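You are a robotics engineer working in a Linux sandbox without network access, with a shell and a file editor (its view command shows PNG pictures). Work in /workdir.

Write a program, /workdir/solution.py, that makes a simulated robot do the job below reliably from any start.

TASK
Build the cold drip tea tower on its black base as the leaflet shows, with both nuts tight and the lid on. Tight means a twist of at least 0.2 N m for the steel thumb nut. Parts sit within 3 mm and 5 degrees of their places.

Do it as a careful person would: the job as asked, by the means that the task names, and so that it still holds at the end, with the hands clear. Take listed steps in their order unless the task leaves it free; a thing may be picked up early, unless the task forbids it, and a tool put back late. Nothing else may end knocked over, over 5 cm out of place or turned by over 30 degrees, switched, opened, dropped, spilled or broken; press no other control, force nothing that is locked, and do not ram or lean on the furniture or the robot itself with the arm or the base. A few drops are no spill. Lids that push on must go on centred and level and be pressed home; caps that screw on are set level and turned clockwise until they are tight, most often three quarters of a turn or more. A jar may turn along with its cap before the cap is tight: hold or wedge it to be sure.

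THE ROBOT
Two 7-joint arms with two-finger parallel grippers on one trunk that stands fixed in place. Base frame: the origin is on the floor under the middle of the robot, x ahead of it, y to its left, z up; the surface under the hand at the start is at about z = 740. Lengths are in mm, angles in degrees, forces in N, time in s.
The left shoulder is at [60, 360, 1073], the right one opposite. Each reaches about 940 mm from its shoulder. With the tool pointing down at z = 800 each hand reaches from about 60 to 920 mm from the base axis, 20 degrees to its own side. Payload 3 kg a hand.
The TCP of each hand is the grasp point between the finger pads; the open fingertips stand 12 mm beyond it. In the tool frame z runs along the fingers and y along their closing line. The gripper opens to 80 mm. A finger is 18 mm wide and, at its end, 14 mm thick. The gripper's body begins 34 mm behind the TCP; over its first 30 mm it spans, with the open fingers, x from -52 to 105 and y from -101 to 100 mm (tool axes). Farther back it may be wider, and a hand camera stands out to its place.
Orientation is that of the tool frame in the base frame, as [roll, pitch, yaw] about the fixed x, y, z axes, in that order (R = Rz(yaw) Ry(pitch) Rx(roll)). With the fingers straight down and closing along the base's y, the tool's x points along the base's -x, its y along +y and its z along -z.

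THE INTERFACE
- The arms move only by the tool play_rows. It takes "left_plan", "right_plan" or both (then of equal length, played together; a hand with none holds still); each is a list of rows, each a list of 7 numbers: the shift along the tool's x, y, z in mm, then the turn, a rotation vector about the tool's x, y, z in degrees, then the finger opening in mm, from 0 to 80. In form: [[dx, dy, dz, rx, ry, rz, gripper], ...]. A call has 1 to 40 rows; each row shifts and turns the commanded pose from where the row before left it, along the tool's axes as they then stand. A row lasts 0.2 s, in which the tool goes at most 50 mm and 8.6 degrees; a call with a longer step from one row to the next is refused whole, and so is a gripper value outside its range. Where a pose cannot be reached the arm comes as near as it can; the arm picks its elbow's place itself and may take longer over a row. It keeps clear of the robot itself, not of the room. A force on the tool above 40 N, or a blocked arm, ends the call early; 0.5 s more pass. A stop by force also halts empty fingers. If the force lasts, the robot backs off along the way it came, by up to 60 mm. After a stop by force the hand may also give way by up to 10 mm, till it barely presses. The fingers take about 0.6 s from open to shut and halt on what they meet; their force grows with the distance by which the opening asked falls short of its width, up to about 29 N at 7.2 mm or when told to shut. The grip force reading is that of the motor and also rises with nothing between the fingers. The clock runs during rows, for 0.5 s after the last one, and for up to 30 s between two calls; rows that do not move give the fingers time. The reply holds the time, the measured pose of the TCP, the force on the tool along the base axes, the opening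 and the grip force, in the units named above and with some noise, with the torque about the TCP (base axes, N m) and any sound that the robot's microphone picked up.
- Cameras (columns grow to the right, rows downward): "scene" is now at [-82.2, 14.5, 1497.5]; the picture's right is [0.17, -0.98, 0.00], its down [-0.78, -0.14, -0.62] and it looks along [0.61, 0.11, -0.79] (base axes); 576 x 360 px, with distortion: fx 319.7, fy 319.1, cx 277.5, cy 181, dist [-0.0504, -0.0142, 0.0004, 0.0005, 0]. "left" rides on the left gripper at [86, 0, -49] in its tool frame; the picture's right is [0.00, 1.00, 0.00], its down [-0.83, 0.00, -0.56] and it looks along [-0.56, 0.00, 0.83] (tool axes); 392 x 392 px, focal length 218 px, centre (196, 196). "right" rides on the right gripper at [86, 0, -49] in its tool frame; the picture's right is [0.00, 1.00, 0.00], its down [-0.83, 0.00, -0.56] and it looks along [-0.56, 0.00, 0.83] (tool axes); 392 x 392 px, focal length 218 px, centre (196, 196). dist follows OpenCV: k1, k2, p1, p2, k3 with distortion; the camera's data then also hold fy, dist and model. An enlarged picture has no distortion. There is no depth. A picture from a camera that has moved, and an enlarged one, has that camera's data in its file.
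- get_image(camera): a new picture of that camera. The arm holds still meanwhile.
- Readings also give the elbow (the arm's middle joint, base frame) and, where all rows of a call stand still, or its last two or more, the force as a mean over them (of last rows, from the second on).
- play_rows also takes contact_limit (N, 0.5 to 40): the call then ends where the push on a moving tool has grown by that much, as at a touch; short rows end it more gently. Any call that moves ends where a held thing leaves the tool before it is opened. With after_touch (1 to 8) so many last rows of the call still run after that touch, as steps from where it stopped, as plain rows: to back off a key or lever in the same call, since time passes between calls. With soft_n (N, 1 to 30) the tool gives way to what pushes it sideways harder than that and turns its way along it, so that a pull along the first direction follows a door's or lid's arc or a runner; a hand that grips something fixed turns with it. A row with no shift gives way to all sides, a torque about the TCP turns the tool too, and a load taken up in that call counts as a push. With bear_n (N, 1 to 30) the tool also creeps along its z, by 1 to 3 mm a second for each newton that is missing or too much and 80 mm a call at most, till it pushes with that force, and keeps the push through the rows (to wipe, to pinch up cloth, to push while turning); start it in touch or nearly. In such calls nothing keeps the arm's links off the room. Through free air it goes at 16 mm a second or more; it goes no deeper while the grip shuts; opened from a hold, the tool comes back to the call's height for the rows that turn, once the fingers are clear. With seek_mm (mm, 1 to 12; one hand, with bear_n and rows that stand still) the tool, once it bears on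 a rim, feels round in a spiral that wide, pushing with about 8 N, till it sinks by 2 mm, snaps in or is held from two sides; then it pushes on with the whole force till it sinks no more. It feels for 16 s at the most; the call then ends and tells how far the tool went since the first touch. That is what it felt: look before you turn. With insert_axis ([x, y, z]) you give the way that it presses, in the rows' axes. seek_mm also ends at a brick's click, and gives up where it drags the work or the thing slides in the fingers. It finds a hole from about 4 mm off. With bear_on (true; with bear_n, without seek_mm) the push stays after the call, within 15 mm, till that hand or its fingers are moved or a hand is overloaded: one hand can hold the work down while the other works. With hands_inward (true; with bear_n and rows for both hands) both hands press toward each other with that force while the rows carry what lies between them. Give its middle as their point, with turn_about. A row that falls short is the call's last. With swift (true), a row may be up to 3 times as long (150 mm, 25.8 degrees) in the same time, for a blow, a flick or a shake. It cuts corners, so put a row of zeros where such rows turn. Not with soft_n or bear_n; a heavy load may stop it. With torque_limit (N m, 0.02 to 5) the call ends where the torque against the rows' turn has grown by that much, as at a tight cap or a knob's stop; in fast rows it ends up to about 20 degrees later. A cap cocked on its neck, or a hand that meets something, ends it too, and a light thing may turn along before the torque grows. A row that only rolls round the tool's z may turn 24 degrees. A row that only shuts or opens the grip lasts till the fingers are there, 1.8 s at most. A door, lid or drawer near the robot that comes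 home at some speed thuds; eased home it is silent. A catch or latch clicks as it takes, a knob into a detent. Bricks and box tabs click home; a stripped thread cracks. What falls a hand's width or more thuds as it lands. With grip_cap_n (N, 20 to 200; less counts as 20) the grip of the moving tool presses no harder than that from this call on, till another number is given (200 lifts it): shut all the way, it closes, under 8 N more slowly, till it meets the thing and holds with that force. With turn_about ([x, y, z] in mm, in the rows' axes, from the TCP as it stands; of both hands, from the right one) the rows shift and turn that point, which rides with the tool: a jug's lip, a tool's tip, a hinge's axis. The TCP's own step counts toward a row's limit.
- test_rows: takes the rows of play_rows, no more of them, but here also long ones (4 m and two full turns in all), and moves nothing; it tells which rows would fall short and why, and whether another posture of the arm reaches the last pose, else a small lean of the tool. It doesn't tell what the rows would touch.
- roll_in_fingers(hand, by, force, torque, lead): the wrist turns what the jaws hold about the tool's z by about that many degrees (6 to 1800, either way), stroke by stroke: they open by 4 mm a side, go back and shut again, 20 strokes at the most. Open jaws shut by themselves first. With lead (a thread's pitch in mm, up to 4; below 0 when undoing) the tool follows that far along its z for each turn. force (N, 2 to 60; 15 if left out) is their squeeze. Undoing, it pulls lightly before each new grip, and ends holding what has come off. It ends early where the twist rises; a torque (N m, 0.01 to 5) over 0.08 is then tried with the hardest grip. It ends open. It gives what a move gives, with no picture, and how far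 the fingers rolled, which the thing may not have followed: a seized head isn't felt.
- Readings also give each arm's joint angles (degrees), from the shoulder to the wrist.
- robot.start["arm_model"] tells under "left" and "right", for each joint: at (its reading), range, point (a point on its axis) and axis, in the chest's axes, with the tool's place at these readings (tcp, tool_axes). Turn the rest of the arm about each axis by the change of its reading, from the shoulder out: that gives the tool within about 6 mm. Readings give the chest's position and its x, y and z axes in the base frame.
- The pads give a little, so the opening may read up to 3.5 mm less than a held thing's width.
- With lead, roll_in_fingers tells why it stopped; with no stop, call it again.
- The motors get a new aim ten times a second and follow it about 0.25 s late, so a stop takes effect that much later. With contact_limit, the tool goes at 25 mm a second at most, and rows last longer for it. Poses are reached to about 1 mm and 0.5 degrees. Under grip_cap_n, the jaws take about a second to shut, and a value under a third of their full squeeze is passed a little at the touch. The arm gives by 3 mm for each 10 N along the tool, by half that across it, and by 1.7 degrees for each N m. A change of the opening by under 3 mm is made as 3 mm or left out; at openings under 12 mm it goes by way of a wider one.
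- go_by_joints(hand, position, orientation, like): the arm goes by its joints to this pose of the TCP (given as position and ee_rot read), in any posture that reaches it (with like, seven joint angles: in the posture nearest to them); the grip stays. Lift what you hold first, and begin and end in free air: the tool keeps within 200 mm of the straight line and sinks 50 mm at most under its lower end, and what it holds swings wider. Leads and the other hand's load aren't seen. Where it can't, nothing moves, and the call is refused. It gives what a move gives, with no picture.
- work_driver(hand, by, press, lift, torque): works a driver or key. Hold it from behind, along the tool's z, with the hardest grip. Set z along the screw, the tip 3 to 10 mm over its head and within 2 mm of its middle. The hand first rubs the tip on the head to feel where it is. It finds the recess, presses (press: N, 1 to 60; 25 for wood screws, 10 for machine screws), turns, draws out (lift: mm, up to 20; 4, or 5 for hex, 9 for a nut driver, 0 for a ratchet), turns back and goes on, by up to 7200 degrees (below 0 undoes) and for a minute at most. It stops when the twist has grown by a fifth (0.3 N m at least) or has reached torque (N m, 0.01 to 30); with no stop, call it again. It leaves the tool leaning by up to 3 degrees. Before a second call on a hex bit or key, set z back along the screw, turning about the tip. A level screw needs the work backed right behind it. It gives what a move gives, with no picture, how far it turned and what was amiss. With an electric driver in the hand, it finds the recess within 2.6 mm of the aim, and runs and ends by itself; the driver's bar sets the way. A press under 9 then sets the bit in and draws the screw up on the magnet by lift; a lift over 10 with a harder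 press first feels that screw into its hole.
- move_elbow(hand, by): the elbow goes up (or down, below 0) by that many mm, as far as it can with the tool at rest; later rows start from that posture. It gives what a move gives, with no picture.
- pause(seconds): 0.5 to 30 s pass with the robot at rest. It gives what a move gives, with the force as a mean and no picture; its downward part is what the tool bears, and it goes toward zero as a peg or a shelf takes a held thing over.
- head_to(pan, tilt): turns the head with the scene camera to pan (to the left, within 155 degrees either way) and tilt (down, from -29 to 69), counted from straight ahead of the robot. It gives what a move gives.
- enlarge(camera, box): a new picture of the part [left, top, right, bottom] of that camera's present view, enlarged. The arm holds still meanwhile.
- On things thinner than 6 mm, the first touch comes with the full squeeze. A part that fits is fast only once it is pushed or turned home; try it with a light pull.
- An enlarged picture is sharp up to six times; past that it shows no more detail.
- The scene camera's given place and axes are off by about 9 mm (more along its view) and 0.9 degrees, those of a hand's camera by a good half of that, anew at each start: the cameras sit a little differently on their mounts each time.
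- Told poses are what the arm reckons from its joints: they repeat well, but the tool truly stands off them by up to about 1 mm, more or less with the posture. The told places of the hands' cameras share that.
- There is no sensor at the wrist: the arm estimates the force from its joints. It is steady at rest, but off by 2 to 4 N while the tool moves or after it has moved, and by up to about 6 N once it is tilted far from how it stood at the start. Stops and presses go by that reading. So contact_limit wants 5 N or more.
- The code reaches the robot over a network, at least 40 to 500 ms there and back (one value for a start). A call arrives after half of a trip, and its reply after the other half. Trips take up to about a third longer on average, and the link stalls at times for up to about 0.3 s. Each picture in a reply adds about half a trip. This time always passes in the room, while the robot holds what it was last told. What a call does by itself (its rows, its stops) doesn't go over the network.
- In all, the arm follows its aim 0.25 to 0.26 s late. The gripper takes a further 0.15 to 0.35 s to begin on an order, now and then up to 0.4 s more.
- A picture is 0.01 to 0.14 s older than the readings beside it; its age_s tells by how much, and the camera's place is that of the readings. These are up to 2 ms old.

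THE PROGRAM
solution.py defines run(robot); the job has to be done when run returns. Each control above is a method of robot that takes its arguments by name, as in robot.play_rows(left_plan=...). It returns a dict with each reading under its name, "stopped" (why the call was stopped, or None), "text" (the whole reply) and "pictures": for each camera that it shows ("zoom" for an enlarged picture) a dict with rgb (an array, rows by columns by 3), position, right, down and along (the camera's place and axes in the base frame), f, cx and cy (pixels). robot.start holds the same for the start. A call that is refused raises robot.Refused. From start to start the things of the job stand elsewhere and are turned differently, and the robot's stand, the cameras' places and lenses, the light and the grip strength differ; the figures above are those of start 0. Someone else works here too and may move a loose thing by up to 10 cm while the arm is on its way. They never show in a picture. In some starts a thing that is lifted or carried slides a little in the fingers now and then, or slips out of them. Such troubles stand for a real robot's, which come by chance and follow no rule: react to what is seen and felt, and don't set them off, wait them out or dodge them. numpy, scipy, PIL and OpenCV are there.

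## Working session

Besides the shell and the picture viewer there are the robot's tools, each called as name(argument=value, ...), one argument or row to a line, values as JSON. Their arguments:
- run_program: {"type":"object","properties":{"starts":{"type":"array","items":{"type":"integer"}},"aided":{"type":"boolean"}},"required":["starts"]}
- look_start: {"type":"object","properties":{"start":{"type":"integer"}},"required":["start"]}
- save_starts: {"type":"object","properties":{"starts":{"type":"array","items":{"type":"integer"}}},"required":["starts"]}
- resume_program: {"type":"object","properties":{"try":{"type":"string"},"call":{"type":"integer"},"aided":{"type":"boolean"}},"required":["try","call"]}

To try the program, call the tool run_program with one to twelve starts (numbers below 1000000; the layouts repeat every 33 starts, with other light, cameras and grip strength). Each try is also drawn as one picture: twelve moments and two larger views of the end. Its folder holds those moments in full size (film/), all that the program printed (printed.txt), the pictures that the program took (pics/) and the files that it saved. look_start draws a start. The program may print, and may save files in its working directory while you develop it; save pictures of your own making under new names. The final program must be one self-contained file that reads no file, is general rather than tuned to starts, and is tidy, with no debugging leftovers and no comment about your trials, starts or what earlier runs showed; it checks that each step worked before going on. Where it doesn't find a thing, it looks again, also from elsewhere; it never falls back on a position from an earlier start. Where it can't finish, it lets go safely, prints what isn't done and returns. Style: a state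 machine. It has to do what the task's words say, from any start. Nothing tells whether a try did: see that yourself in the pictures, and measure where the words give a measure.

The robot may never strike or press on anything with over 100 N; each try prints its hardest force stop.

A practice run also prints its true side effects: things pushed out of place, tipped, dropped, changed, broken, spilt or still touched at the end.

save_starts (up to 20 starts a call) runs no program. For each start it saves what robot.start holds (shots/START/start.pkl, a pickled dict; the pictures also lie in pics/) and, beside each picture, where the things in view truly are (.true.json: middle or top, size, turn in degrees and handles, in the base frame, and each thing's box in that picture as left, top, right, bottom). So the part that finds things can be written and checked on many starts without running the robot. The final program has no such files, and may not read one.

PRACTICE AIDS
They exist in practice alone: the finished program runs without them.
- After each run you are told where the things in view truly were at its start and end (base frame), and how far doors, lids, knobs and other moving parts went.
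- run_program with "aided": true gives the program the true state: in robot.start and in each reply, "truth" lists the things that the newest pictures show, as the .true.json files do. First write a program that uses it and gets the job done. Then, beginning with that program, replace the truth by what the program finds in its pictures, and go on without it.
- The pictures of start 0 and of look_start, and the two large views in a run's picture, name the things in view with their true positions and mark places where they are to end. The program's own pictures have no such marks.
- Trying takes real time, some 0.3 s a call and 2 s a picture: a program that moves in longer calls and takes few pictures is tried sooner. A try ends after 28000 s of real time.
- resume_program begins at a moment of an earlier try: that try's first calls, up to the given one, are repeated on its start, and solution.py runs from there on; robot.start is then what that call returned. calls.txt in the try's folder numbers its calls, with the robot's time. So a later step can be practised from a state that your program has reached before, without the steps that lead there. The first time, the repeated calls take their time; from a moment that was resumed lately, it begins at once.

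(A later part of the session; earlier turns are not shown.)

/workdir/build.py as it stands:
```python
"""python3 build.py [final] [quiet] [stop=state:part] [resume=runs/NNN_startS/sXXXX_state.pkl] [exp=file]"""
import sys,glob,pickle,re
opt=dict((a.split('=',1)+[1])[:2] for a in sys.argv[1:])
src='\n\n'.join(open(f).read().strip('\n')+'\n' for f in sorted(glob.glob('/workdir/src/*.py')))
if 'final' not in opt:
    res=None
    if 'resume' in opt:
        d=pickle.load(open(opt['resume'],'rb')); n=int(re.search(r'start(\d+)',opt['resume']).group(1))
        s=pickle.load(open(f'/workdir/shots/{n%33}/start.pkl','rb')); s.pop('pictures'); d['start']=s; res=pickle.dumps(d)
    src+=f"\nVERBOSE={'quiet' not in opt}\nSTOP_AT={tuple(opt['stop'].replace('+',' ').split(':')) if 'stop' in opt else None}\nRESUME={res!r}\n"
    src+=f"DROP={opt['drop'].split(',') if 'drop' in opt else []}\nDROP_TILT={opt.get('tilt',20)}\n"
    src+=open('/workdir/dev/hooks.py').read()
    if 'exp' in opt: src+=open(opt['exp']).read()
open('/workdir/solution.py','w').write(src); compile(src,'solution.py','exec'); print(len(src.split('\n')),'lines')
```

run_program(
  starts=[184],
)

```text
start 184: the program ran to its end; ended at 112 s after 83 calls; force stops 0; side effects: none; picture: runs/051_start184/film.png
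truly, at the start (base frame, mm): tea tower base middle [484.0, -45.0, 852.0], turned 0.0 degrees; amber tea flask middle [506.0, 82.0, 773.0], turned 166.0 degrees; green leaf glass middle [782.0, 40.0, 778.0], turned -14.0 degrees; blue water glass middle [469.0, -203.0, 786.0], turned 151.0 degrees; dark lower shelf middle [632.0, -190.0, 747.0], turned -83.0 degrees; pale upper shelf middle [816.0, -178.0, 747.0], turned 112.0 degrees; leaf sieve middle [316.0, 172.0, 769.0], turned -42.0 degrees; wooden tower lid middle [315.0, 8.0, 756.0], turned -4.0 degrees; steel thumb nut middle [540.0, -224.0, 748.0], turned -87.0 degrees; steel thumb nut middle [327.0, -88.0, 748.0], turned 85.0 degrees; tea tower leaflet middle [679.0, 297.0, 873.0], turned 1.0 degrees
truly, at the end (base frame, mm): tea tower base middle [484.0, -45.0, 852.0], turned 0.0 degrees; amber tea flask middle [506.0, 82.0, 773.0], turned 166.0 degrees; green leaf glass middle [782.0, 40.0, 778.0], turned -14.0 degrees; blue water glass middle [469.0, -203.0, 786.0], turned 151.0 degrees; dark lower shelf middle [632.0, -190.0, 747.0], turned -83.0 degrees; pale upper shelf middle [816.0, -178.0, 747.0], turned 112.0 degrees; leaf sieve middle [316.0, 172.0, 769.0], turned -42.0 degrees; wooden tower lid middle [315.0, 8.0, 756.0], turned -4.0 degrees; steel thumb nut middle [540.0, -224.0, 748.0], turned -87.0 degrees; steel thumb nut middle [327.0, -88.0, 748.0], turned 85.0 degrees
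calls 83 pics 28 t 111 cpu 27
```

```bash
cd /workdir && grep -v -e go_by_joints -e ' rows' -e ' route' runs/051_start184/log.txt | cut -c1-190
```

```text
[   0.0 c0] STATE park flask cpu 0 pics 0
[  11.8 c8] STATE find_base flask cpu 1 pics 0
[  38.9 c29] overview 5
[  38.9 c29] STATE calibrate flask cpu 1 pics 6
[  43.5 c33]   calibrate 1 [487.81 -43.74 740.  ] yaw -0.16 lean 0.00 miss 0.19 [-0.08 -4.53  6.72] [0.2  0.24 0.17]
[  48.5 c36]   calibrate 2 [484.45 -44.45 740.  ] yaw -0.06 lean 0.00 miss 0.35 [-3.39 -5.55  5.94] [0.35 0.28 0.02]
[  51.3 c38]   calibrate 3 [484.19 -44.28 740.  ] yaw -0.26 lean 0.00 miss 0.37 [-3.38 -5.75  6.49] [0.36 0.24 0.12]
[  55.4 c41]   calibrate 4 [484.03 -44.   740.  ] yaw -0.25 lean 0.00 miss 0.34 [-3.23 -5.99  6.54] [0.34 0.28 0.14]
[  59.4 c44]   calibrate 5 [483.91 -44.07 740.  ] yaw -0.24 lean 0.00 miss 0.28 [-3.43 -6.05  6.51] [0.35 0.33 0.14]
[  62.8 c46]   calibrate 6 [483.98 -44.1  740.  ] yaw -0.26 lean 0.00 miss 0.28 [-3.43 -6.01  6.62] [0.37 0.34 0.18]
[  76.8 c56]   sight_base q 0.68
[  76.8 c56]   calibrate 1 [492.15 -42.68 740.  ] yaw -1.42 lean 0.00 miss 0.45 [-0.03 -2.55  3.78] [0.24 0.52 0.35]
[  81.8 c59]   calibrate 2 [484.72 -46.24 740.  ] yaw -1.11 lean 0.00 miss 0.53 [ 1.89 -7.96  2.35] [0.55 0.45 0.4 ]
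[  84.4 c61]   calibrate 3 [483.92 -45.96 740.  ] yaw -0.64 lean 0.00 miss 0.46 [ 1.48 -8.24  2.86] [0.51 0.62 0.17]
[  88.6 c64]   calibrate 4 [483.7  -46.25 740.  ] yaw -0.64 lean 0.00 miss 0.46 [ 1.38 -8.54  3.01] [0.49 0.56 0.2 ]
[  92.6 c67]   calibrate 5 [483.48 -45.82 740.  ] yaw -0.58 lean 0.00 miss 0.48 [ 1.96 -8.75  3.03] [0.45 0.53 0.14]
[  95.6 c69]   sight_base q 0.69
[  95.6 c69]   calibrate 6 [483.77 -46.04 740.  ] yaw -0.52 lean 0.00 miss 0.47 [ 1.54 -8.49  2.98] [0.47 0.54 0.08]
[  95.6 c69] STATE survey flask cpu 6 pics 20
[ 110.8 c83]   accept find blue glass True q [0.68] col 0.72 [ 468.73 -204.53  739.84] yaw -0.00 lean 0.01 moved  
[ 110.8 c83]   accept find green glass True q [0.42] col 0.97 [782.5   40.65 739.37] yaw -0.00 lean 0.00 moved  
[ 110.8 c83]   accept find flask True q [0.53] col 0.53 [507.11  82.43 739.58] yaw -0.00 lean 0.00 moved  
[ 110.8 c83]   accept find pale shelf True q [0.76] col 0.98 [ 817.52 -180.71  738.44] yaw 111.64 lean 0.00 moved  
[ 110.8 c83]   accept find dark shelf True q [0.75] col 0.87 [ 632.33 -192.15  739.01] yaw 96.88 lean 0.01 moved  
[ 110.8 c83]   accept find lid True q [0.61] col 0.91 [315.21   9.56 739.87] yaw 0.00 lean 0.00 moved  
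[ 110.8 c83]   accept find sieve True q [0.7] col 0.94 [315.86 173.29 739.61] yaw 0.00 lean 0.00 moved  
[ 110.8 c83]   accept find first nut True q [0.53] col 0.89 [ 540.38 -226.5   739.75] yaw -5.52 lean 0.00 moved  
[ 110.8 c83]   accept find second nut True q [0.66] col 0.47 [326.29 -87.15 739.42] yaw -5.47 lean 0.00 moved  
[ 110.8 c83]   leaflet [686.28 299.57 740.12] yaw 1.60 lean 0.02 
[ 110.8 c83] STATE choose flask cpu 27 pics 28
[ 110.8 c83] END cpu 27 pics 28
```

```bash
cd /workdir && python3 build.py final && cp solution.py finals/v6.py && rm -rf finals/src_v6 && cp -r src finals/src_v6 && python3 build.py quiet
```

```text
2506 lines
2692 lines
```

run_program(
  starts=[184,5098,5095,5035,5053,5087,5046,5044,5051,5037,5021,5065],
)

```text
start 184: the program ran to its end; ended at 1182 s after 472 calls; force stops 0; side effects: none; picture: runs/052_start184/film.png
truly, at the start (base frame, mm): tea tower base middle [484.0, -45.0, 852.0], turned 0.0 degrees; amber tea flask middle [506.0, 82.0, 773.0], turned 166.0 degrees; green leaf glass middle [782.0, 40.0, 778.0], turned -14.0 degrees; blue water glass middle [469.0, -203.0, 786.0], turned 151.0 degrees; dark lower shelf middle [632.0, -190.0, 747.0], turned -83.0 degrees; pale upper shelf middle [816.0, -178.0, 747.0], turned 112.0 degrees; leaf sieve middle [316.0, 172.0, 769.0], turned -42.0 degrees; wooden tower lid middle [315.0, 8.0, 756.0], turned -4.0 degrees; steel thumb nut middle [540.0, -224.0, 748.0], turned -87.0 degrees; steel thumb nut middle [327.0, -88.0, 748.0], turned 85.0 degrees; tea tower leaflet middle [679.0, 297.0, 873.0], turned 1.0 degrees
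truly, at the end (base frame, mm): tea tower base middle [484.0, -44.0, 852.0], turned 0.0 degrees; amber tea flask middle [484.0, -44.0, 797.0], turned -122.0 degrees; blue water glass middle [484.0, -44.0, 974.0], turned 14.0 degrees; dark lower shelf middle [485.0, -45.0, 851.0], turned 180.0 degrees; pale upper shelf middle [484.0, -45.0, 943.0], turned 0.0 degrees; wooden tower lid middle [484.0, -43.0, 1028.0], turned -159.0 degrees; steel thumb nut middle [420.0, -44.0, 958.0], turned -85.0 degrees; steel thumb nut middle [548.0, -45.0, 958.0], turned 66.0 degrees
lift, green glass: the part has left the fingers
The tower is built.
calls 472 pics 122 t 1182 cpu 112

start 5098: the program ran to its end; ended at 1106 s after 436 calls; force stops 0; side effects: none; picture: runs/052_start5098/film.png
truly, at the start (base frame, mm): tea tower base middle [508.0, 85.0, 852.0], turned 1.0 degrees; amber tea flask middle [749.0, 19.0, 773.0], turned -79.0 degrees; green leaf glass middle [820.0, 141.0, 778.0], turned -180.0 degrees; blue water glass middle [348.0, 149.0, 786.0], turned 132.0 degrees; dark lower shelf middle [496.0, -132.0, 747.0], turned -94.0 degrees; pale upper shelf middle [812.0, -154.0, 747.0], turned -164.0 degrees; leaf sieve middle [450.0, 186.0, 769.0], turned 95.0 degrees; wooden tower lid middle [235.0, 12.0, 756.0], turned 151.0 degrees; steel thumb nut middle [617.0, -187.0, 748.0], turned 18.0 degrees; steel thumb nut middle [402.0, 253.0, 748.0], turned -69.0 degrees; tea tower leaflet middle [725.0, 383.0, 873.0], turned -9.0 degrees
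truly, at the end (base frame, mm): tea tower base middle [508.0, 85.0, 852.0], turned 1.0 degrees; amber tea flask middle [508.0, 85.0, 797.0], turned 127.0 degrees; green leaf glass middle [507.0, 85.0, 874.0], turned -122.0 degrees; blue water glass middle [508.0, 84.0, 974.0], turned 128.0 degrees; dark lower shelf middle [508.0, 84.0, 851.0], turned 1.0 degrees; pale upper shelf middle [508.0, 84.0, 943.0], turned -179.0 degrees; leaf sieve middle [507.0, 84.0, 892.0], turned 162.0 degrees; wooden tower lid middle [508.0, 84.0, 1028.0], turned -149.0 degrees; steel thumb nut middle [572.0, 86.0, 958.0], turned 42.0 degrees; steel thumb nut middle [444.0, 84.0, 958.0], turned -92.0 degrees
carry, pale shelf: the base is not where it was
carry, lid: the part has left the fingers
The tower is built.
calls 436 pics 116 t 1106 cpu 72

start 5095: the program ran to its end; ended at 1309 s after 496 calls; force stops 0; side effects: none; picture: runs/052_start5095/film.png
truly, at the start (base frame, mm): tea tower base middle [480.0, -19.0, 852.0], turned -16.0 degrees; amber tea flask middle [857.0, 88.0, 773.0], turned -132.0 degrees; green leaf glass middle [894.0, -103.0, 778.0], turned 104.0 degrees; blue water glass middle [520.0, 115.0, 786.0], turned -15.0 degrees; dark lower shelf middle [643.0, -2.0, 747.0], turned 92.0 degrees; pale upper shelf middle [766.0, -182.0, 747.0], turned 86.0 degrees; leaf sieve middle [398.0, 191.0, 769.0], turned -112.0 degrees; wooden tower lid middle [438.0, -164.0, 756.0], turned -23.0 degrees; steel thumb nut middle [291.0, -66.0, 748.0], turned 76.0 degrees; steel thumb nut middle [624.0, -194.0, 748.0], turned -151.0 degrees; tea tower leaflet middle [656.0, 287.0, 873.0], turned 0.0 degrees
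truly, at the end (base frame, mm): tea tower base middle [480.0, -19.0, 852.0], turned -16.0 degrees; amber tea flask middle [480.0, -19.0, 797.0], turned -89.0 degrees; green leaf glass middle [480.0, -19.0, 874.0], turned -135.0 degrees; blue water glass middle [481.0, -18.0, 974.0], turned -73.0 degrees; dark lower shelf middle [480.0, -19.0, 851.0], turned -16.0 degrees; pale upper shelf middle [481.0, -19.0, 943.0], turned -16.0 degrees; leaf sieve middle [481.0, -19.0, 892.0], turned -93.0 degrees; wooden tower lid middle [480.0, -19.0, 1028.0], turned 10.0 degrees; steel thumb nut middle [542.0, -36.0, 958.0], turned 13.0 degrees; steel thumb nut middle [418.0, -1.0, 958.0], turned 174.0 degrees
The tower is built.
calls 493 pics 113 t 1309 cpu 72

start 5035: the program ran to its end; ended at 1091 s after 423 calls; force stops 0; side effects: none; picture: runs/052_start5035/film.png
truly, at the start (base frame, mm): tea tower base middle [484.0, -45.0, 852.0], turned 0.0 degrees; amber tea flask middle [506.0, 82.0, 773.0], turned 166.0 degrees; green leaf glass middle [782.0, 40.0, 778.0], turned -14.0 degrees; blue water glass middle [469.0, -203.0, 786.0], turned 151.0 degrees; dark lower shelf middle [632.0, -190.0, 747.0], turned -83.0 degrees; pale upper shelf middle [816.0, -178.0, 747.0], turned 112.0 degrees; leaf sieve middle [316.0, 172.0, 769.0], turned -42.0 degrees; wooden tower lid middle [315.0, 8.0, 756.0], turned -4.0 degrees; steel thumb nut middle [540.0, -224.0, 748.0], turned -87.0 degrees; steel thumb nut middle [327.0, -88.0, 748.0], turned 85.0 degrees; tea tower leaflet middle [679.0, 297.0, 873.0], turned 1.0 degrees
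truly, at the end (base frame, mm): tea tower base middle [484.0, -45.0, 852.0], turned 0.0 degrees; amber tea flask middle [484.0, -45.0, 797.0], turned 142.0 degrees; green leaf glass middle [484.0, -44.0, 874.0], turned -128.0 degrees; blue water glass middle [484.0, -45.0, 974.0], turned -71.0 degrees; dark lower shelf middle [484.0, -44.0, 851.0], turned 0.0 degrees; pale upper shelf middle [484.0, -44.0, 943.0], turned 180.0 degrees; leaf sieve middle [483.0, -45.0, 892.0], turned 99.0 degrees; wooden tower lid middle [483.0, -45.0, 1028.0], turned 164.0 degrees; steel thumb nut middle [420.0, -44.0, 958.0], turned -147.0 degrees
The tower is built.
calls 423 pics 101 t 1091 cpu 56

start 5053: the program ran to its end; ended at 1225 s after 491 calls; force stops 0; side effects: none; picture: runs/052_start5053/film.png
truly, at the start (base frame, mm): tea tower base middle [458.0, 155.0, 852.0], turned -25.0 degrees; amber tea flask middle [743.0, -60.0, 773.0], turned 29.0 degrees; green leaf glass middle [877.0, 99.0, 778.0], turned -127.0 degrees; blue water glass middle [300.0, -6.0, 786.0], turned 171.0 degrees; dark lower shelf middle [629.0, 129.0, 747.0], turned 88.0 degrees; pale upper shelf middle [774.0, 214.0, 747.0], turned -171.0 degrees; leaf sieve middle [656.0, -33.0, 769.0], turned 118.0 degrees; wooden tower lid middle [411.0, -71.0, 756.0], turned 28.0 degrees; steel thumb nut middle [761.0, 28.0, 748.0], turned 15.0 degrees; steel thumb nut middle [286.0, 96.0, 748.0], turned -10.0 degrees; tea tower leaflet middle [578.0, 416.0, 873.0], turned -2.0 degrees
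truly, at the end (base frame, mm): tea tower base middle [457.0, 155.0, 852.0], turned -25.0 degrees; amber tea flask middle [458.0, 155.0, 797.0], turned 118.0 degrees; green leaf glass middle [457.0, 155.0, 874.0], turned -44.0 degrees; blue water glass middle [458.0, 156.0, 974.0], turned -88.0 degrees; dark lower shelf middle [457.0, 155.0, 851.0], turned 155.0 degrees; pale upper shelf middle [458.0, 155.0, 943.0], turned 155.0 degrees; wooden tower lid middle [457.0, 156.0, 1028.0], turned -26.0 degrees; steel thumb nut middle [399.0, 182.0, 958.0], turned 130.0 degrees; steel thumb nut middle [515.0, 128.0, 958.0], turned -139.0 degrees
The tower is built.
calls 491 pics 111 t 1225 cpu 61

start 5087: the program ran to its end; ended at 1683 s after 646 calls; force stops 0; side effects: none; picture: runs/052_start5087/film.png
truly, at the start (base frame, mm): tea tower base middle [526.0, 100.0, 852.0], turned 83.0 degrees; amber tea flask middle [917.0, -81.0, 773.0], turned 10.0 degrees; green leaf glass middle [832.0, 206.0, 778.0], turned 112.0 degrees; blue water glass middle [369.0, 104.0, 786.0], turned -3.0 degrees; dark lower shelf middle [669.0, 108.0, 747.0], turned -96.0 degrees; pale upper shelf middle [819.0, 67.0, 747.0], turned 113.0 degrees; leaf sieve middle [678.0, -105.0, 769.0], turned -65.0 degrees; wooden tower lid middle [576.0, -68.0, 756.0], turned 136.0 degrees; steel thumb nut middle [757.0, -71.0, 748.0], turned 50.0 degrees; steel thumb nut middle [497.0, -65.0, 748.0], turned -25.0 degrees; tea tower leaflet middle [658.0, 368.0, 873.0], turned -2.0 degrees
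truly, at the end (base frame, mm): tea tower base middle [526.0, 100.0, 852.0], turned 83.0 degrees; amber tea flask middle [526.0, 100.0, 797.0], turned 25.0 degrees; green leaf glass middle [526.0, 100.0, 874.0], turned -10.0 degrees; blue water glass middle [526.0, 100.0, 974.0], turned 79.0 degrees; dark lower shelf middle [526.0, 100.0, 851.0], turned -98.0 degrees; pale upper shelf middle [526.0, 100.0, 943.0], turned 83.0 degrees; wooden tower lid middle [526.0, 99.0, 1028.0], turned 28.0 degrees; steel thumb nut middle [534.0, 163.0, 958.0], turned -93.0 degrees; steel thumb nut middle [518.0, 37.0, 958.0], turned -34.0 degrees
lift, dark shelf: the part has left the fingers
carry, dark shelf: the part has left the fingers
lift, dark shelf: the part has left the fingers
The tower is built.
calls 646 pics 177 t 1682 cpu 201

start 5046: the program ran to its end; ended at 1182 s after 440 calls; force stops 0; side effects: none; picture: runs/052_start5046/film.png
truly, at the start (base frame, mm): tea tower base middle [534.0, 4.0, 852.0], turned -4.0 degrees; amber tea flask middle [595.0, -242.0, 773.0], turned 98.0 degrees; green leaf glass middle [882.0, -5.0, 778.0], turned -131.0 degrees; blue water glass middle [424.0, -264.0, 786.0], turned 80.0 degrees; dark lower shelf middle [487.0, -126.0, 747.0], turned 2.0 degrees; pale upper shelf middle [763.0, -101.0, 747.0], turned 120.0 degrees; leaf sieve middle [337.0, 125.0, 769.0], turned 138.0 degrees; wooden tower lid middle [315.0, -98.0, 756.0], turned -147.0 degrees; steel thumb nut middle [481.0, 113.0, 748.0], turned -86.0 degrees; steel thumb nut middle [613.0, -132.0, 748.0], turned -41.0 degrees; tea tower leaflet middle [749.0, 271.0, 873.0], turned 10.0 degrees
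truly, at the end (base frame, mm): tea tower base middle [543.0, 0.0, 852.0], turned 0.0 degrees; amber tea flask middle [544.0, 0.0, 797.0], turned -155.0 degrees; green leaf glass middle [545.0, 0.0, 874.0], turned -35.0 degrees; blue water glass middle [544.0, -1.0, 974.0], turned 80.0 degrees; dark lower shelf middle [544.0, 0.0, 851.0], turned 0.0 degrees; pale upper shelf middle [543.0, -1.0, 943.0], turned 180.0 degrees; wooden tower lid middle [544.0, 0.0, 1028.0], turned -117.0 degrees; steel thumb nut middle [479.0, 0.0, 958.0], turned 2.0 degrees; steel thumb nut middle [607.0, 0.0, 958.0], turned -180.0 degrees
The tower is built.
calls 440 pics 107 t 1182 cpu 57

start 5044: the program ran to its end; ended at 1897 s after 839 calls; force stops 0; side effects: none; picture: runs/052_start5044/film.png
truly, at the start (base frame, mm): tea tower base middle [470.0, 125.0, 852.0], turned 97.0 degrees; amber tea flask middle [830.0, -125.0, 773.0], turned -127.0 degrees; green leaf glass middle [852.0, 96.0, 778.0], turned 10.0 degrees; blue water glass middle [301.0, 139.0, 786.0], turned 78.0 degrees; dark lower shelf middle [662.0, 36.0, 747.0], turned 49.0 degrees; pale upper shelf middle [783.0, 215.0, 747.0], turned -177.0 degrees; leaf sieve middle [278.0, -32.0, 769.0], turned -120.0 degrees; wooden tower lid middle [352.0, 297.0, 756.0], turned 174.0 degrees; steel thumb nut middle [504.0, -155.0, 748.0], turned -44.0 degrees; steel thumb nut middle [596.0, 173.0, 748.0], turned 79.0 degrees; tea tower leaflet middle [641.0, 382.0, 873.0], turned 6.0 degrees
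truly, at the end (base frame, mm): tea tower base middle [469.0, 125.0, 852.0], turned 97.0 degrees; amber tea flask middle [469.0, 125.0, 797.0], turned 174.0 degrees; green leaf glass middle [470.0, 125.0, 874.0], turned -13.0 degrees; blue water glass middle [470.0, 125.0, 974.0], turned 174.0 degrees; dark lower shelf middle [470.0, 125.0, 851.0], turned 98.0 degrees; pale upper shelf middle [470.0, 125.0, 943.0], turned -82.0 degrees; leaf sieve middle [470.0, 125.0, 892.0], turned -6.0 degrees; wooden tower lid middle [471.0, 125.0, 1028.0], turned -122.0 degrees; steel thumb nut middle [461.0, 189.0, 958.0], turned -142.0 degrees; steel thumb nut middle [478.0, 62.0, 958.0], turned 11.0 degrees
lift, green glass: the part has left the fingers
set_down, lid: the part has left the fingers
look_around, lid: the part is not where it was
set_down, lid: the part has left the fingers
The tower is built.
calls 839 pics 238 t 1897 cpu 354

start 5051: the program ran to its end; ended at 1461 s after 587 calls; force stops 0; side effects: none; picture: runs/052_start5051/film.png
truly, at the start (base frame, mm): tea tower base middle [591.0, 14.0, 852.0], turned 93.0 degrees; amber tea flask middle [734.0, 10.0, 773.0], turned 170.0 degrees; green leaf glass middle [911.0, 116.0, 778.0], turned 148.0 degrees; blue water glass middle [419.0, 54.0, 786.0], turned 164.0 degrees; dark lower shelf middle [590.0, -198.0, 747.0], turned 167.0 degrees; pale upper shelf middle [788.0, -131.0, 747.0], turned -178.0 degrees; leaf sieve middle [374.0, 265.0, 769.0], turned 117.0 degrees; wooden tower lid middle [319.0, 84.0, 756.0], turned 0.0 degrees; steel thumb nut middle [455.0, 172.0, 748.0], turned -39.0 degrees; steel thumb nut middle [677.0, 153.0, 748.0], turned 88.0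 degrees; tea tower leaflet middle [639.0, 354.0, 873.0], turned -1.0 degrees
truly, at the end (base frame, mm): tea tower base middle [591.0, 16.0, 852.0], turned 93.0 degrees; amber tea flask middle [591.0, 15.0, 797.0], turned -49.0 degrees; green leaf glass middle [591.0, 16.0, 874.0], turned 9.0 degrees; blue water glass middle [592.0, 16.0, 974.0], turned -102.0 degrees; dark lower shelf middle [591.0, 16.0, 851.0], turned -87.0 degrees; pale upper shelf middle [591.0, 16.0, 943.0], turned 93.0 degrees; wooden tower lid middle [591.0, 16.0, 1028.0], turned -178.0 degrees; steel thumb nut middle [594.0, -48.0, 958.0], turned -114.0 degrees; steel thumb nut middle [588.0, 80.0, 958.0], turned -90.0 degrees
lift, dark shelf: the part has left the fingers
lift, blue glass: the part has left the fingers
The tower is built.
calls 587 pics 153 t 1461 cpu 181

start 5037: the program ran to its end; ended at 1120 s after 563 calls; force stops 0; side effects: none; picture: runs/052_start5037/film.png
truly, at the start (base frame, mm): tea tower base middle [395.0, -22.0, 852.0], turned -92.0 degrees; amber tea flask middle [897.0, 182.0, 773.0], turned -78.0 degrees; green leaf glass middle [829.0, 90.0, 778.0], turned 103.0 degrees; blue water glass middle [344.0, 163.0, 786.0], turned -63.0 degrees; dark lower shelf middle [779.0, -141.0, 747.0], turned 174.0 degrees; pale upper shelf middle [741.0, 110.0, 747.0], turned 84.0 degrees; leaf sieve middle [537.0, 79.0, 769.0], turned 63.0 degrees; wooden tower lid middle [536.0, 205.0, 756.0], turned -24.0 degrees; steel thumb nut middle [337.0, 257.0, 748.0], turned 85.0 degrees; steel thumb nut middle [612.0, 156.0, 748.0], turned 24.0 degrees; tea tower leaflet middle [730.0, 382.0, 873.0], turned 3.0 degrees
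truly, at the end (base frame, mm): tea tower base middle [395.0, -22.0, 852.0], turned -92.0 degrees; amber tea flask middle [971.0, 157.0, 773.0], turned -77.0 degrees; green leaf glass middle [829.0, 90.0, 778.0], turned 103.0 degrees; blue water glass middle [344.0, 163.0, 786.0], turned -63.0 degrees; dark lower shelf middle [779.0, -141.0, 747.0], turned 174.0 degrees; pale upper shelf middle [741.0, 110.0, 747.0], turned 84.0 degrees; leaf sieve middle [537.0, 79.0, 769.0], turned 63.0 degrees; wooden tower lid middle [536.0, 205.0, 756.0], turned -24.0 degrees; steel thumb nut middle [337.0, 257.0, 748.0], turned 85.0 degrees; steel thumb nut middle [612.0, 156.0, 748.0], turned 24.0 degrees
scout, flask: the part is out of reach
Not done; these are not in the tower: flask, dark shelf, green glass, sieve, pale shelf, first nut, second nut, blue glass, lid.
calls 563 pics 191 t 1120 cpu 392

start 5021: the program ran to its end; ended at 1144 s after 498 calls; force stops 0; side effects: none; picture: runs/052_start5021/film.png
truly, at the start (base frame, mm): tea tower base middle [526.0, 100.0, 852.0], turned 83.0 degrees; amber tea flask middle [917.0, -81.0, 773.0], turned 10.0 degrees; green leaf glass middle [832.0, 206.0, 778.0], turned 112.0 degrees; blue water glass middle [369.0, 104.0, 786.0], turned -3.0 degrees; dark lower shelf middle [669.0, 108.0, 747.0], turned -96.0 degrees; pale upper shelf middle [819.0, 67.0, 747.0], turned 113.0 degrees; leaf sieve middle [678.0, -105.0, 769.0], turned -65.0 degrees; wooden tower lid middle [576.0, -68.0, 756.0], turned 136.0 degrees; steel thumb nut middle [757.0, -71.0, 748.0], turned 50.0 degrees; steel thumb nut middle [497.0, -65.0, 748.0], turned -25.0 degrees; tea tower leaflet middle [658.0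, 368.0, 873.0], turned -2.0 degrees
truly, at the end (base frame, mm): tea tower base middle [526.0, 100.0, 852.0], turned 83.0 degrees; amber tea flask middle [526.0, 100.0, 797.0], turned 110.0 degrees; green leaf glass middle [526.0, 101.0, 874.0], turned -111.0 degrees; blue water glass middle [527.0, 98.0, 974.0], turned 79.0 degrees; dark lower shelf middle [526.0, 100.0, 851.0], turned -97.0 degrees; pale upper shelf middle [526.0, 99.0, 943.0], turned 83.0 degrees; wooden tower lid middle [527.0, 99.0, 1028.0], turned 81.0 degrees; steel thumb nut middle [534.0, 163.0, 958.0], turned 112.0 degrees; steel thumb nut middle [518.0, 37.0, 958.0], turned -35.0 degrees
The tower is built.
calls 498 pics 119 t 1144 cpu 66

start 5065: the program ran to its end; ended at 906 s after 364 calls; force stops 0; side effects: none; picture: runs/052_start5065/film.png
truly, at the start (base frame, mm): tea tower base middle [508.0, 85.0, 852.0], turned 1.0 degrees; amber tea flask middle [749.0, 19.0, 773.0], turned -79.0 degrees; green leaf glass middle [820.0, 141.0, 778.0], turned -180.0 degrees; blue water glass middle [348.0, 149.0, 786.0], turned 132.0 degrees; dark lower shelf middle [496.0, -132.0, 747.0], turned -94.0 degrees; pale upper shelf middle [812.0, -154.0, 747.0], turned -164.0 degrees; leaf sieve middle [450.0, 186.0, 769.0], turned 95.0 degrees; wooden tower lid middle [235.0, 12.0, 756.0], turned 151.0 degrees; steel thumb nut middle [617.0, -187.0, 748.0], turned 18.0 degrees; steel thumb nut middle [402.0, 253.0, 748.0], turned -69.0 degrees; tea tower leaflet middle [725.0, 383.0, 873.0], turned -9.0 degrees
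truly, at the end (base frame, mm): tea tower base middle [508.0, 84.0, 852.0], turned 1.0 degrees; amber tea flask middle [507.0, 85.0, 797.0], turned -174.0 degrees; green leaf glass middle [508.0, 85.0, 874.0], turned 54.0 degrees; blue water glass middle [508.0, 85.0, 974.0], turned 127.0 degrees; dark lower shelf middle [507.0, 84.0, 851.0], turned -179.0 degrees; pale upper shelf middle [508.0, 85.0, 943.0], turned -179.0 degrees; leaf sieve middle [508.0, 85.0, 892.0], turned 163.0 degrees; wooden tower lid middle [509.0, 84.0, 1028.0], turned -167.0 degrees; steel thumb nut middle [572.0, 85.0, 958.0], turned -138.0 degrees; steel thumb nut middle [444.0, 84.0, 958.0], turned 25.0 degrees
The tower is built.
calls 364 pics 95 t 906 cpu 49
```

```bash
cd /workdir && grep -v -e go_by_joints -e ' rows' -e ' route' -e calibrate runs/052_start5037/log.txt | cut -c1-190 | sed -n 1,75p
```

```text
[   0.0 c0] STATE park flask cpu 0 pics 0
[  11.2 c8] STATE find_base flask cpu 1 pics 0
[  50.1 c39]   sight_base q 0.73
[  67.7 c52] STATE survey flask cpu 6 pics 15
[  81.5 c66]   accept find blue glass True q [0.69] col 0.72 [344.52 164.37 739.5 ] yaw -0.00 lean 0.01 moved  
[  81.5 c66]   accept find green glass True q [0.56] col 0.75 [828.97  91.13 739.83] yaw 0.00 lean 0.00 moved  
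[  81.5 c66]   accept find flask True q [0.64] col 0.82 [898.42 182.45 739.16] yaw 0.00 lean 0.00 moved  
[  81.5 c66]   accept find pale shelf True q [0.95] col 0.96 [741.31 111.01 738.88] yaw 83.95 lean 0.00 moved  
[  81.5 c66]   accept find dark shelf True q [0.76] col 0.94 [ 778.92 -140.62  739.36] yaw 173.35 lean 0.01 moved  
[  81.5 c66]   accept find lid True q [0.74] col 0.92 [536.01 205.65 738.55] yaw 0.00 lean 0.00 moved  
[  81.5 c66]   accept find sieve True q [0.76] col 0.91 [537.67  79.59 739.46] yaw 0.00 lean 0.00 moved  
[  81.5 c66]   accept find first nut True q [0.93] col 0.99 [336.98 257.94 739.98] yaw 10.10 lean 0.00 moved  
[  81.5 c66]   accept find second nut True q [0.78] col 0.93 [612.36 157.18 738.66] yaw 5.31 lean 0.00 moved  
[  81.5 c66]   leaflet [730.8  382.67 740.96] yaw 2.51 lean 0.03 
[  81.5 c66] STATE choose flask cpu 29 pics 23
[  81.5 c66]   choose flask left RELAY w 56 tilt 30 gap 24 ease 19 [898.42 182.45 785.16] part lean 0
[  81.5 c66] STATE approach flask cpu 34 pics 23
[ 119.7 c72]   accept confirm flask True q [0.96] col 0.32 [897.3  182.49 740.16] yaw 0.00 lean 0.02 moved [-1.12  0.04  1.  ] 
[ 119.7 c73] STATE grasp flask cpu 34 pics 25
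[ 124.7 c75]   lower free 
[ 124.7 c76]   accept confirm flask False q [0.36] col 0.00 [909.41 178.35 740.17] yaw 0.00 lean 0.02 moved [12.11 -4.14  0.01] 
[ 126.7 c77] STATE look_around flask cpu 34 pics 26
[ 126.7 c78]   accept find flask True q [0.83] col 0.44 [971.54 157.79 739.62] yaw -0.00 lean 0.00 moved  
[ 126.7 c78] STATE choose flask cpu 34 pics 27
[ 126.7 c78] STATE scout flask cpu 36 pics 27
[ 147.4 c90]   accept inspect flask True q [0.68 0.64 0.49 0.31] col 0.53 [971.84 157.89 737.68] yaw -0.00 lean 0.01 moved [ 0.3   0.1  -1.94] 
[ 147.4 c90]   stroke left excess 74 0
[ 147.4 c90]   stroke left excess 74 0
[ 147.4 c90]   stroke left excess 74 0
[ 147.4 c90]   stroke left excess 74 0
[ 147.4 c90]   stroke right excess 74 0
[ 147.4 c90]   stroke right excess 74 0
[ 147.4 c90]   stroke right excess 74 0
[ 147.4 c90]   stroke right excess 74 0
[ 147.4 c90]   stroke left excess 74 0
[ 147.4 c90]   stroke left excess 74 0
[ 147.4 c90]   stroke left excess 74 0
[ 147.4 c90]   stroke left excess 74 0
[ 147.4 c90]   stroke right excess 74 0
[ 147.4 c90]   stroke right excess 74 0
[ 147.4 c90]   stroke right excess 74 0
[ 147.4 c90]   stroke right excess 74 0
[ 147.4 c90] PRINT scout, flask: the part is out of reach
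[ 147.4 c90] STATE recover flask cpu 52 pics 29
[ 165.8 c93] STATE survey flask cpu 52 pics 29
[ 207.2 c130]   accept confirm base True q [0.79] col 0.87 [395.21 -21.96 740.  ] yaw 88.35 lean 0.00 moved [-0.02  0.17 -0.  ] 
[ 207.2 c130]   accept find flask True q [0.63 0.62 0.62 0.62] col 0.73 [972.25 157.72 738.92] yaw -0.00 lean 0.00 moved  
[ 207.2 c130]   leaflet [730.8  382.67 740.96] yaw 2.51 lean 0.03 
[ 207.2 c130] STATE choose flask cpu 73 pics 45
[ 207.2 c130] STATE scout flask cpu 74 pics 45
[ 251.9 c142]   accept inspect flask True q [0.68 0.68 0.52 0.33] col 0.54 [971.82 157.54 737.32] yaw -0.00 lean 0.01 moved [-0.43 -0.19 -1.6 ] 
[ 251.9 c142]   stroke left excess 74 0
[ 251.9 c142]   stroke left excess 74 0
[ 251.9 c142]   stroke left excess 74 0
[ 251.9 c142]   stroke left excess 74 0
[ 251.9 c142]   stroke right excess 74 0
[ 251.9 c142]   stroke right excess 74 0
[ 251.9 c142]   stroke right excess 74 0
[ 251.9 c142]   stroke right excess 74 0
[ 251.9 c142]   stroke left excess 74 0
[ 251.9 c142]   stroke left excess 74 0
[ 251.9 c142]   stroke left excess 74 0
[ 251.9 c142]   stroke left excess 74 0
[ 251.9 c142]   stroke right excess 74 0
[ 251.9 c142]   stroke right excess 74 0
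[ 251.9 c142]   stroke right excess 74 0
[ 251.9 c142]   stroke right excess 74 0
[ 251.9 c142] PRINT scout, flask: the part is out of reach
[ 251.9 c142] STATE recover flask cpu 89 pics 47
[ 269.5 c145] STATE survey flask cpu 89 pics 47
[ 311.9 c182]   accept confirm base True q [0.79] col 0.87 [395.01 -21.85 740.  ] yaw 88.34 lean 0.00 moved [-0.2   0.12 -0.  ] 
[ 311.9 c182]   accept find flask True q [0.63 0.62 0.62 0.62] col 0.73 [972.34 157.69 739.  ] yaw -0.00 lean 0.00 moved  
[ 311.9 c182]   leaflet [730.8  382.67 740.96] yaw 2.51 lean 0.03 
[ 311.9 c182] STATE choose flask cpu 111 pics 63
[ 311.9 c182] STATE scout flask cpu 112 pics 63
```

```bash
cd /workdir && grep -e 'accept confirm base' -e 'adjust base' -e 'STATE' -e 'FEEL' -e 'roll_in' -e 'TOUCH' runs/052_start5046/log.txt | cut -c1-210 | awk '/dark shelf/{f=1} f' | grep -v -e 'STATE \(grasp\|lift\|approach\|choose\|set_down\)' | head -110
```

```text
[ 227.8 c122] STATE carry dark shelf cpu 33 pics 35
[ 230.5 c125]   accept confirm base True q [0.71] col 0.55 [533.83   4.18 740.  ] yaw -3.90 lean 0.00 moved [-1.09  0.14 -0.  ] 
[ 230.5 c125] STATE align dark shelf cpu 33 pics 36
[ 238.3 c129] STATE insert dark shelf cpu 33 pics 37
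[ 246.9 c130] STATE settle dark shelf cpu 33 pics 37
[ 250.7 c132]     rows9 l [531.5, -20.4, 857.7] [-179.9, -0.1, -3.6] F [-1.2, 0.9, -0.5] M [-0.08, -0.06, -0.04] w 9.6 j [36, 27, 3, 115, -2, 38, -143] stopped in row 9 (left hand): TOUCH 
[ 250.7 c132]   lower TOUCH foot 103.9 (entry 196.0 seat 104.0) off [-0.1  -0.51] lean 0.0 yaw 0.0
[ 250.7 c132] STATE release dark shelf cpu 33 pics 37
[ 257.5 c135] STATE check dark shelf cpu 33 pics 37
[ 257.5 c136]   accept confirm base True q [0.69] col 1.00 [534.31   4.26 740.  ] yaw -3.89 lean 0.00 moved [0.48 0.08 0.  ] 
[ 315.0 c166]     rows32 r [595.8, -278.1, 809.7] [-179.8, 43.8, -114.0] F [0.7, 0.6, 0.8] M [-0.05, 0.07, 0.0] w 51.5 j [1, 26, 2, 129, 88, 38, -143] stopped in row 30 (right hand): TOUCH 
[ 315.0 c166]   lower TOUCH 
[ 340.9 c182] STATE carry green glass cpu 41 pics 49
[ 344.4 c185]   accept confirm base True q [0.68] col 0.28 [534.88   4.16 740.  ] yaw -3.60 lean 0.00 moved [ 0.57 -0.1   0.  ] 
[ 344.4 c185] STATE align green glass cpu 41 pics 50
[ 358.1 c192] STATE insert green glass cpu 42 pics 51
[ 364.1 c193] STATE settle green glass cpu 42 pics 51
[ 370.1 c197]     rows8 r [535.5, 4.5, 900.4] [179.8, -0.3, -45.7] F [1.7, -0.7, 0.0] M [0.14, 0.01, -0.09] w 51.6 j [36, 22, 1, 116, -1, 42, -96] stopped in row 8 (right hand): TOUCH 
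[ 370.1 c197]   lower TOUCH foot -7.4 (entry 14.0 seat -8.0) off [0.97 1.07] lean 0.1 yaw -42.1
[ 370.1 c197] STATE release green glass cpu 42 pics 51
[ 376.1 c200] STATE check green glass cpu 42 pics 51
[ 376.1 c201]   accept confirm base True q [0.75] col 0.47 [534.89   4.06 740.  ] yaw -3.62 lean 0.00 moved [-0.05 -0.34  0.  ] 
[ 408.9 c216] STATE carry sieve cpu 43 pics 57
[ 414.8 c219]   accept confirm base True q [0.69] col 0.31 [534.85   3.75 740.  ] yaw -3.51 lean 0.00 moved [-0.04 -0.31  0.  ] 
[ 414.8 c219] STATE align sieve cpu 44 pics 58
[ 422.3 c223] STATE insert sieve cpu 44 pics 59
[ 432.1 c225] STATE settle sieve cpu 44 pics 59
[ 437.0 c229] STATE release sieve cpu 44 pics 59
[ 442.4 c232] STATE check sieve cpu 44 pics 59
[ 442.4 c233]   accept confirm base True q [0.79] col 0.44 [534.93   4.02 740.  ] yaw -3.53 lean 0.00 moved [ 0.03 -0.03  0.  ] 
[ 468.6 c248] STATE carry pale shelf cpu 45 pics 65
[ 472.7 c251]   accept confirm base True q [0.69] col 0.00 [534.17   3.15 740.  ] yaw -3.53 lean 0.00 moved [-0.76 -0.87 -0.  ] 
[ 472.7 c251] STATE align pale shelf cpu 46 pics 66
[ 481.4 c257] STATE insert pale shelf cpu 46 pics 67
[ 488.5 c258] STATE settle pale shelf cpu 46 pics 67
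[ 490.9 c259] STATE release pale shelf cpu 46 pics 67
[ 496.3 c262] STATE check pale shelf cpu 46 pics 67
[ 496.3 c263]   accept confirm base True q [0.63] col 0.00 [534.73   3.19 740.  ] yaw -3.53 lean 0.00 moved [0.55 0.05 0.  ] 
[ 538.0 c284] STATE carry first nut cpu 47 pics 73
[ 542.9 c287]   accept confirm base True q [0.67] col 0.41 [534.55   4.33 740.  ] yaw -3.85 lean 0.00 moved [-0.17  1.14  0.  ] 
[ 542.9 c287] STATE align first nut cpu 48 pics 74
[ 546.3 c290]   adjust base True [534.03   4.04 740.  ] yaw -3.84 lean 0.00 moved [-0.53 -0.29  0.  ] 
[ 551.8 c294] STATE insert first nut cpu 48 pics 75
[ 555.7 c295]     rows26 l [470.3, 8.1, 974.7] [180.0, 0.2, -156.9] F [-0.1, 1.3, 1.7] M [-0.25, -0.07, 0.0] w 24.2 j [29, 6, 11, 127, -2, 48, 65] stopped in row 16 (left hand): TOUCH 
[ 555.7 c295]   lower TOUCH foot 217.7 (entry 224.0 seat 210.0) off [ 0.05 -0.09] lean 0.3 yaw 29.9
[ 555.7 c295] STATE tighten first nut cpu 48 pics 75
[ 620.0 c296]     roll_in_fingers l [470.1, 8.3, 969.7] [179.5, 0.5, -47.6] F [0.2, 2.0, -2.6] M [-0.18, 0.04, -0.02] w 38.8 j [11, 7, 30, 126, -4, 48, -184]  ['fingers rolled: 1150.0', 'strokes: 7']
[ 682.1 c297]     roll_in_fingers l [469.5, 8.3, 966.4] [-179.6, 0.3, -48.3] F [1.4, 0.9, 1.0] M [-0.17, 0.03, -0.08] w 37.7 j [9, 8, 32, 127, -6, 47, -183]  ['fingers rolled: 900.0', 'strokes: 6']
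[ 706.9 c298]     roll_in_fingers l [469.5, 8.3, 966.3] [180.0, 0.0, 64.0] F [1.4, 1.6, 0.0] M [-0.18, 0.12, -0.09] w 37.9 j [16, 7, 24, 127, -4, 47, -72] the twist at the wrist rose to the torque asked for ['f
[ 706.9 c298] STATE release first nut cpu 48 pics 75
[ 712.1 c302] STATE check first nut cpu 48 pics 75
[ 712.1 c303]   accept confirm base True q [0.83] col 0.44 [533.64   4.29 740.  ] yaw -3.33 lean 0.00 moved [-0.39  0.25  0.  ] 
[ 755.7 c325] STATE carry second nut cpu 49 pics 81
[ 763.0 c328]   accept confirm base True q [0.8] col 0.47 [533.79   4.03 740.  ] yaw -3.26 lean 0.00 moved [ 0.15 -0.26  0.  ] 
[ 763.0 c328] STATE align second nut cpu 50 pics 82
[ 766.2 c331]   adjust base True [533.76   4.51 740.  ] yaw -3.24 lean 0.00 moved [-0.03  0.49  0.  ] 
[ 771.6 c335] STATE insert second nut cpu 50 pics 83
[ 775.5 c336]     rows27 r [598.3, 0.9, 974.3] [180.0, -0.2, 22.4] F [3.7, 0.9, 0.6] M [-0.03, 0.17, -0.04] w 24.5 j [30, 23, 4, 102, -2, 55, -167] stopped in row 16 (right hand): TOUCH 
[ 775.5 c336]   lower TOUCH foot 218.0 (entry 224.0 seat 210.0) off [0.34 0.31] lean 0.2 yaw 29.9
[ 775.5 c336] STATE tighten second nut cpu 50 pics 83
[ 842.9 c337]     roll_in_fingers r [597.9, 1.1, 970.4] [179.8, -0.5, 81.7] F [-0.1, 0.8, 0.5] M [0.17, -0.06, -0.09] w 38.8 j [68, 28, -39, 102, 21, 57, 119]  ['fingers rolled: 1200.0', 'strokes: 7']
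[ 905.9 c338]     roll_in_fingers r [597.9, 0.2, 968.5] [180.0, -0.2, 81.0] F [1.7, 0.3, -0.3] M [0.14, 0.06, -0.16] w 37.7 j [69, 29, -41, 102, 22, 57, 119]  ['fingers rolled: 900.0', 'strokes: 6']
[ 974.6 c339]     roll_in_fingers r [589.8, -5.0, 969.6] [-179.9, 0.8, -170.4] F [0.6, 0.8, -0.2] M [0.04, -0.09, -0.03] w 37.8 j [30, 21, 4, 106, -2, 53, 26]  ['fingers rolled: 417.0', 'strokes: 7']
[ 990.8 c340]     roll_in_fingers r [584.6, -1.7, 966.4] [179.8, 0.3, 169.8] F [1.3, -0.3, -2.3] M [0.22, 0.1, 0.01] w 0.0 j [33, 21, 2, 106, -1, 53, 45] the grip shut on nothing ['fingers rolled: 11.0', 'strok
[ 990.8 c340] STATE release second nut cpu 50 pics 83
[ 996.3 c344] STATE check second nut cpu 50 pics 83
[ 996.3 c345]   accept confirm base True q [0.93] col 0.32 [542.82  -0.78 740.  ] yaw -0.38 lean 0.00 moved [ 9.06 -5.29  0.  ] 
[1027.3 c364] STATE tighten second nut cpu 52 pics 89
[1058.0 c365]     roll_in_fingers l [606.9, 0.2, 965.8] [-179.9, 0.1, 19.2] F [0.3, 1.9, -0.1] M [-0.2, 0.09, 0.05] w 39.0 j [15, 26, 21, 101, -11, 56, -121] the twist at the wrist rose to the torque asked for 
[1058.0 c365] STATE release second nut cpu 52 pics 89
[1063.3 c369] STATE check second nut cpu 52 pics 89
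[1063.3 c370]   accept confirm base True q [0.67] col 0.52 [543.57   0.31 740.  ] yaw -0.26 lean 0.00 moved [ 0.75  1.09 -0.  ] 
[1088.5 c384] STATE carry blue glass cpu 53 pics 95
[1092.8 c387]   accept confirm base True q [0.82] col 0.28 [542.82   0.04 740.  ] yaw -0.43 lean 0.00 moved [-0.74 -0.26  0.  ] 
[1092.8 c387] STATE align blue glass cpu 54 pics 96
[1101.7 c393] STATE insert blue glass cpu 54 pics 97
[1107.9 c394] STATE settle blue glass cpu 54 pics 97
[1113.3 c397]     rows9 l [543.3, -0.6, 1008.6] [179.9, -0.1, 180.0] F [1.3, -0.8, 0.3] M [0.19, 0.13, -0.09] w 56.9 j [37, 13, 0, 111, 0, 56, 37] stopped in row 9 (left hand): TOUCH 
[1113.3 c397]   lower TOUCH foot -7.8 (entry 14.0 seat -8.0) off [ 0.86 -0.42] lean 0.2 yaw 0.2
[1113.3 c397] STATE release blue glass cpu 54 pics 97
[1117.9 c400] STATE check blue glass cpu 54 pics 97
[1117.9 c401]   accept confirm base True q [0.77] col 0.34 [542.73  -0.03 740.  ] yaw -0.44 lean 0.00 moved [-0.35 -0.05  0.  ] 
[1140.6 c415] STATE carry lid cpu 55 pics 103
[1144.9 c418]   accept confirm base True q [0.7] col 0.48 [542.79   0.5  740.  ] yaw -0.19 lean 0.00 moved [0.06 0.53 0.  ] 
[1144.9 c418] STATE align lid cpu 56 pics 104
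[1154.6 c425] STATE insert lid cpu 56 pics 105
[1158.0 c426] STATE settle lid cpu 56 pics 105
[1165.0 c430] STATE release lid cpu 56 pics 105
[1170.4 c433] STATE check lid cpu 56 pics 105
[1170.4 c434]   accept confirm base True q [0.78] col 0.49 [542.9   0.5 740. ] yaw -0.23 lean 0.00 moved [0.2  0.67 0.  ] 
[1170.4 c435] STATE finish  cpu 57 pics 107
```

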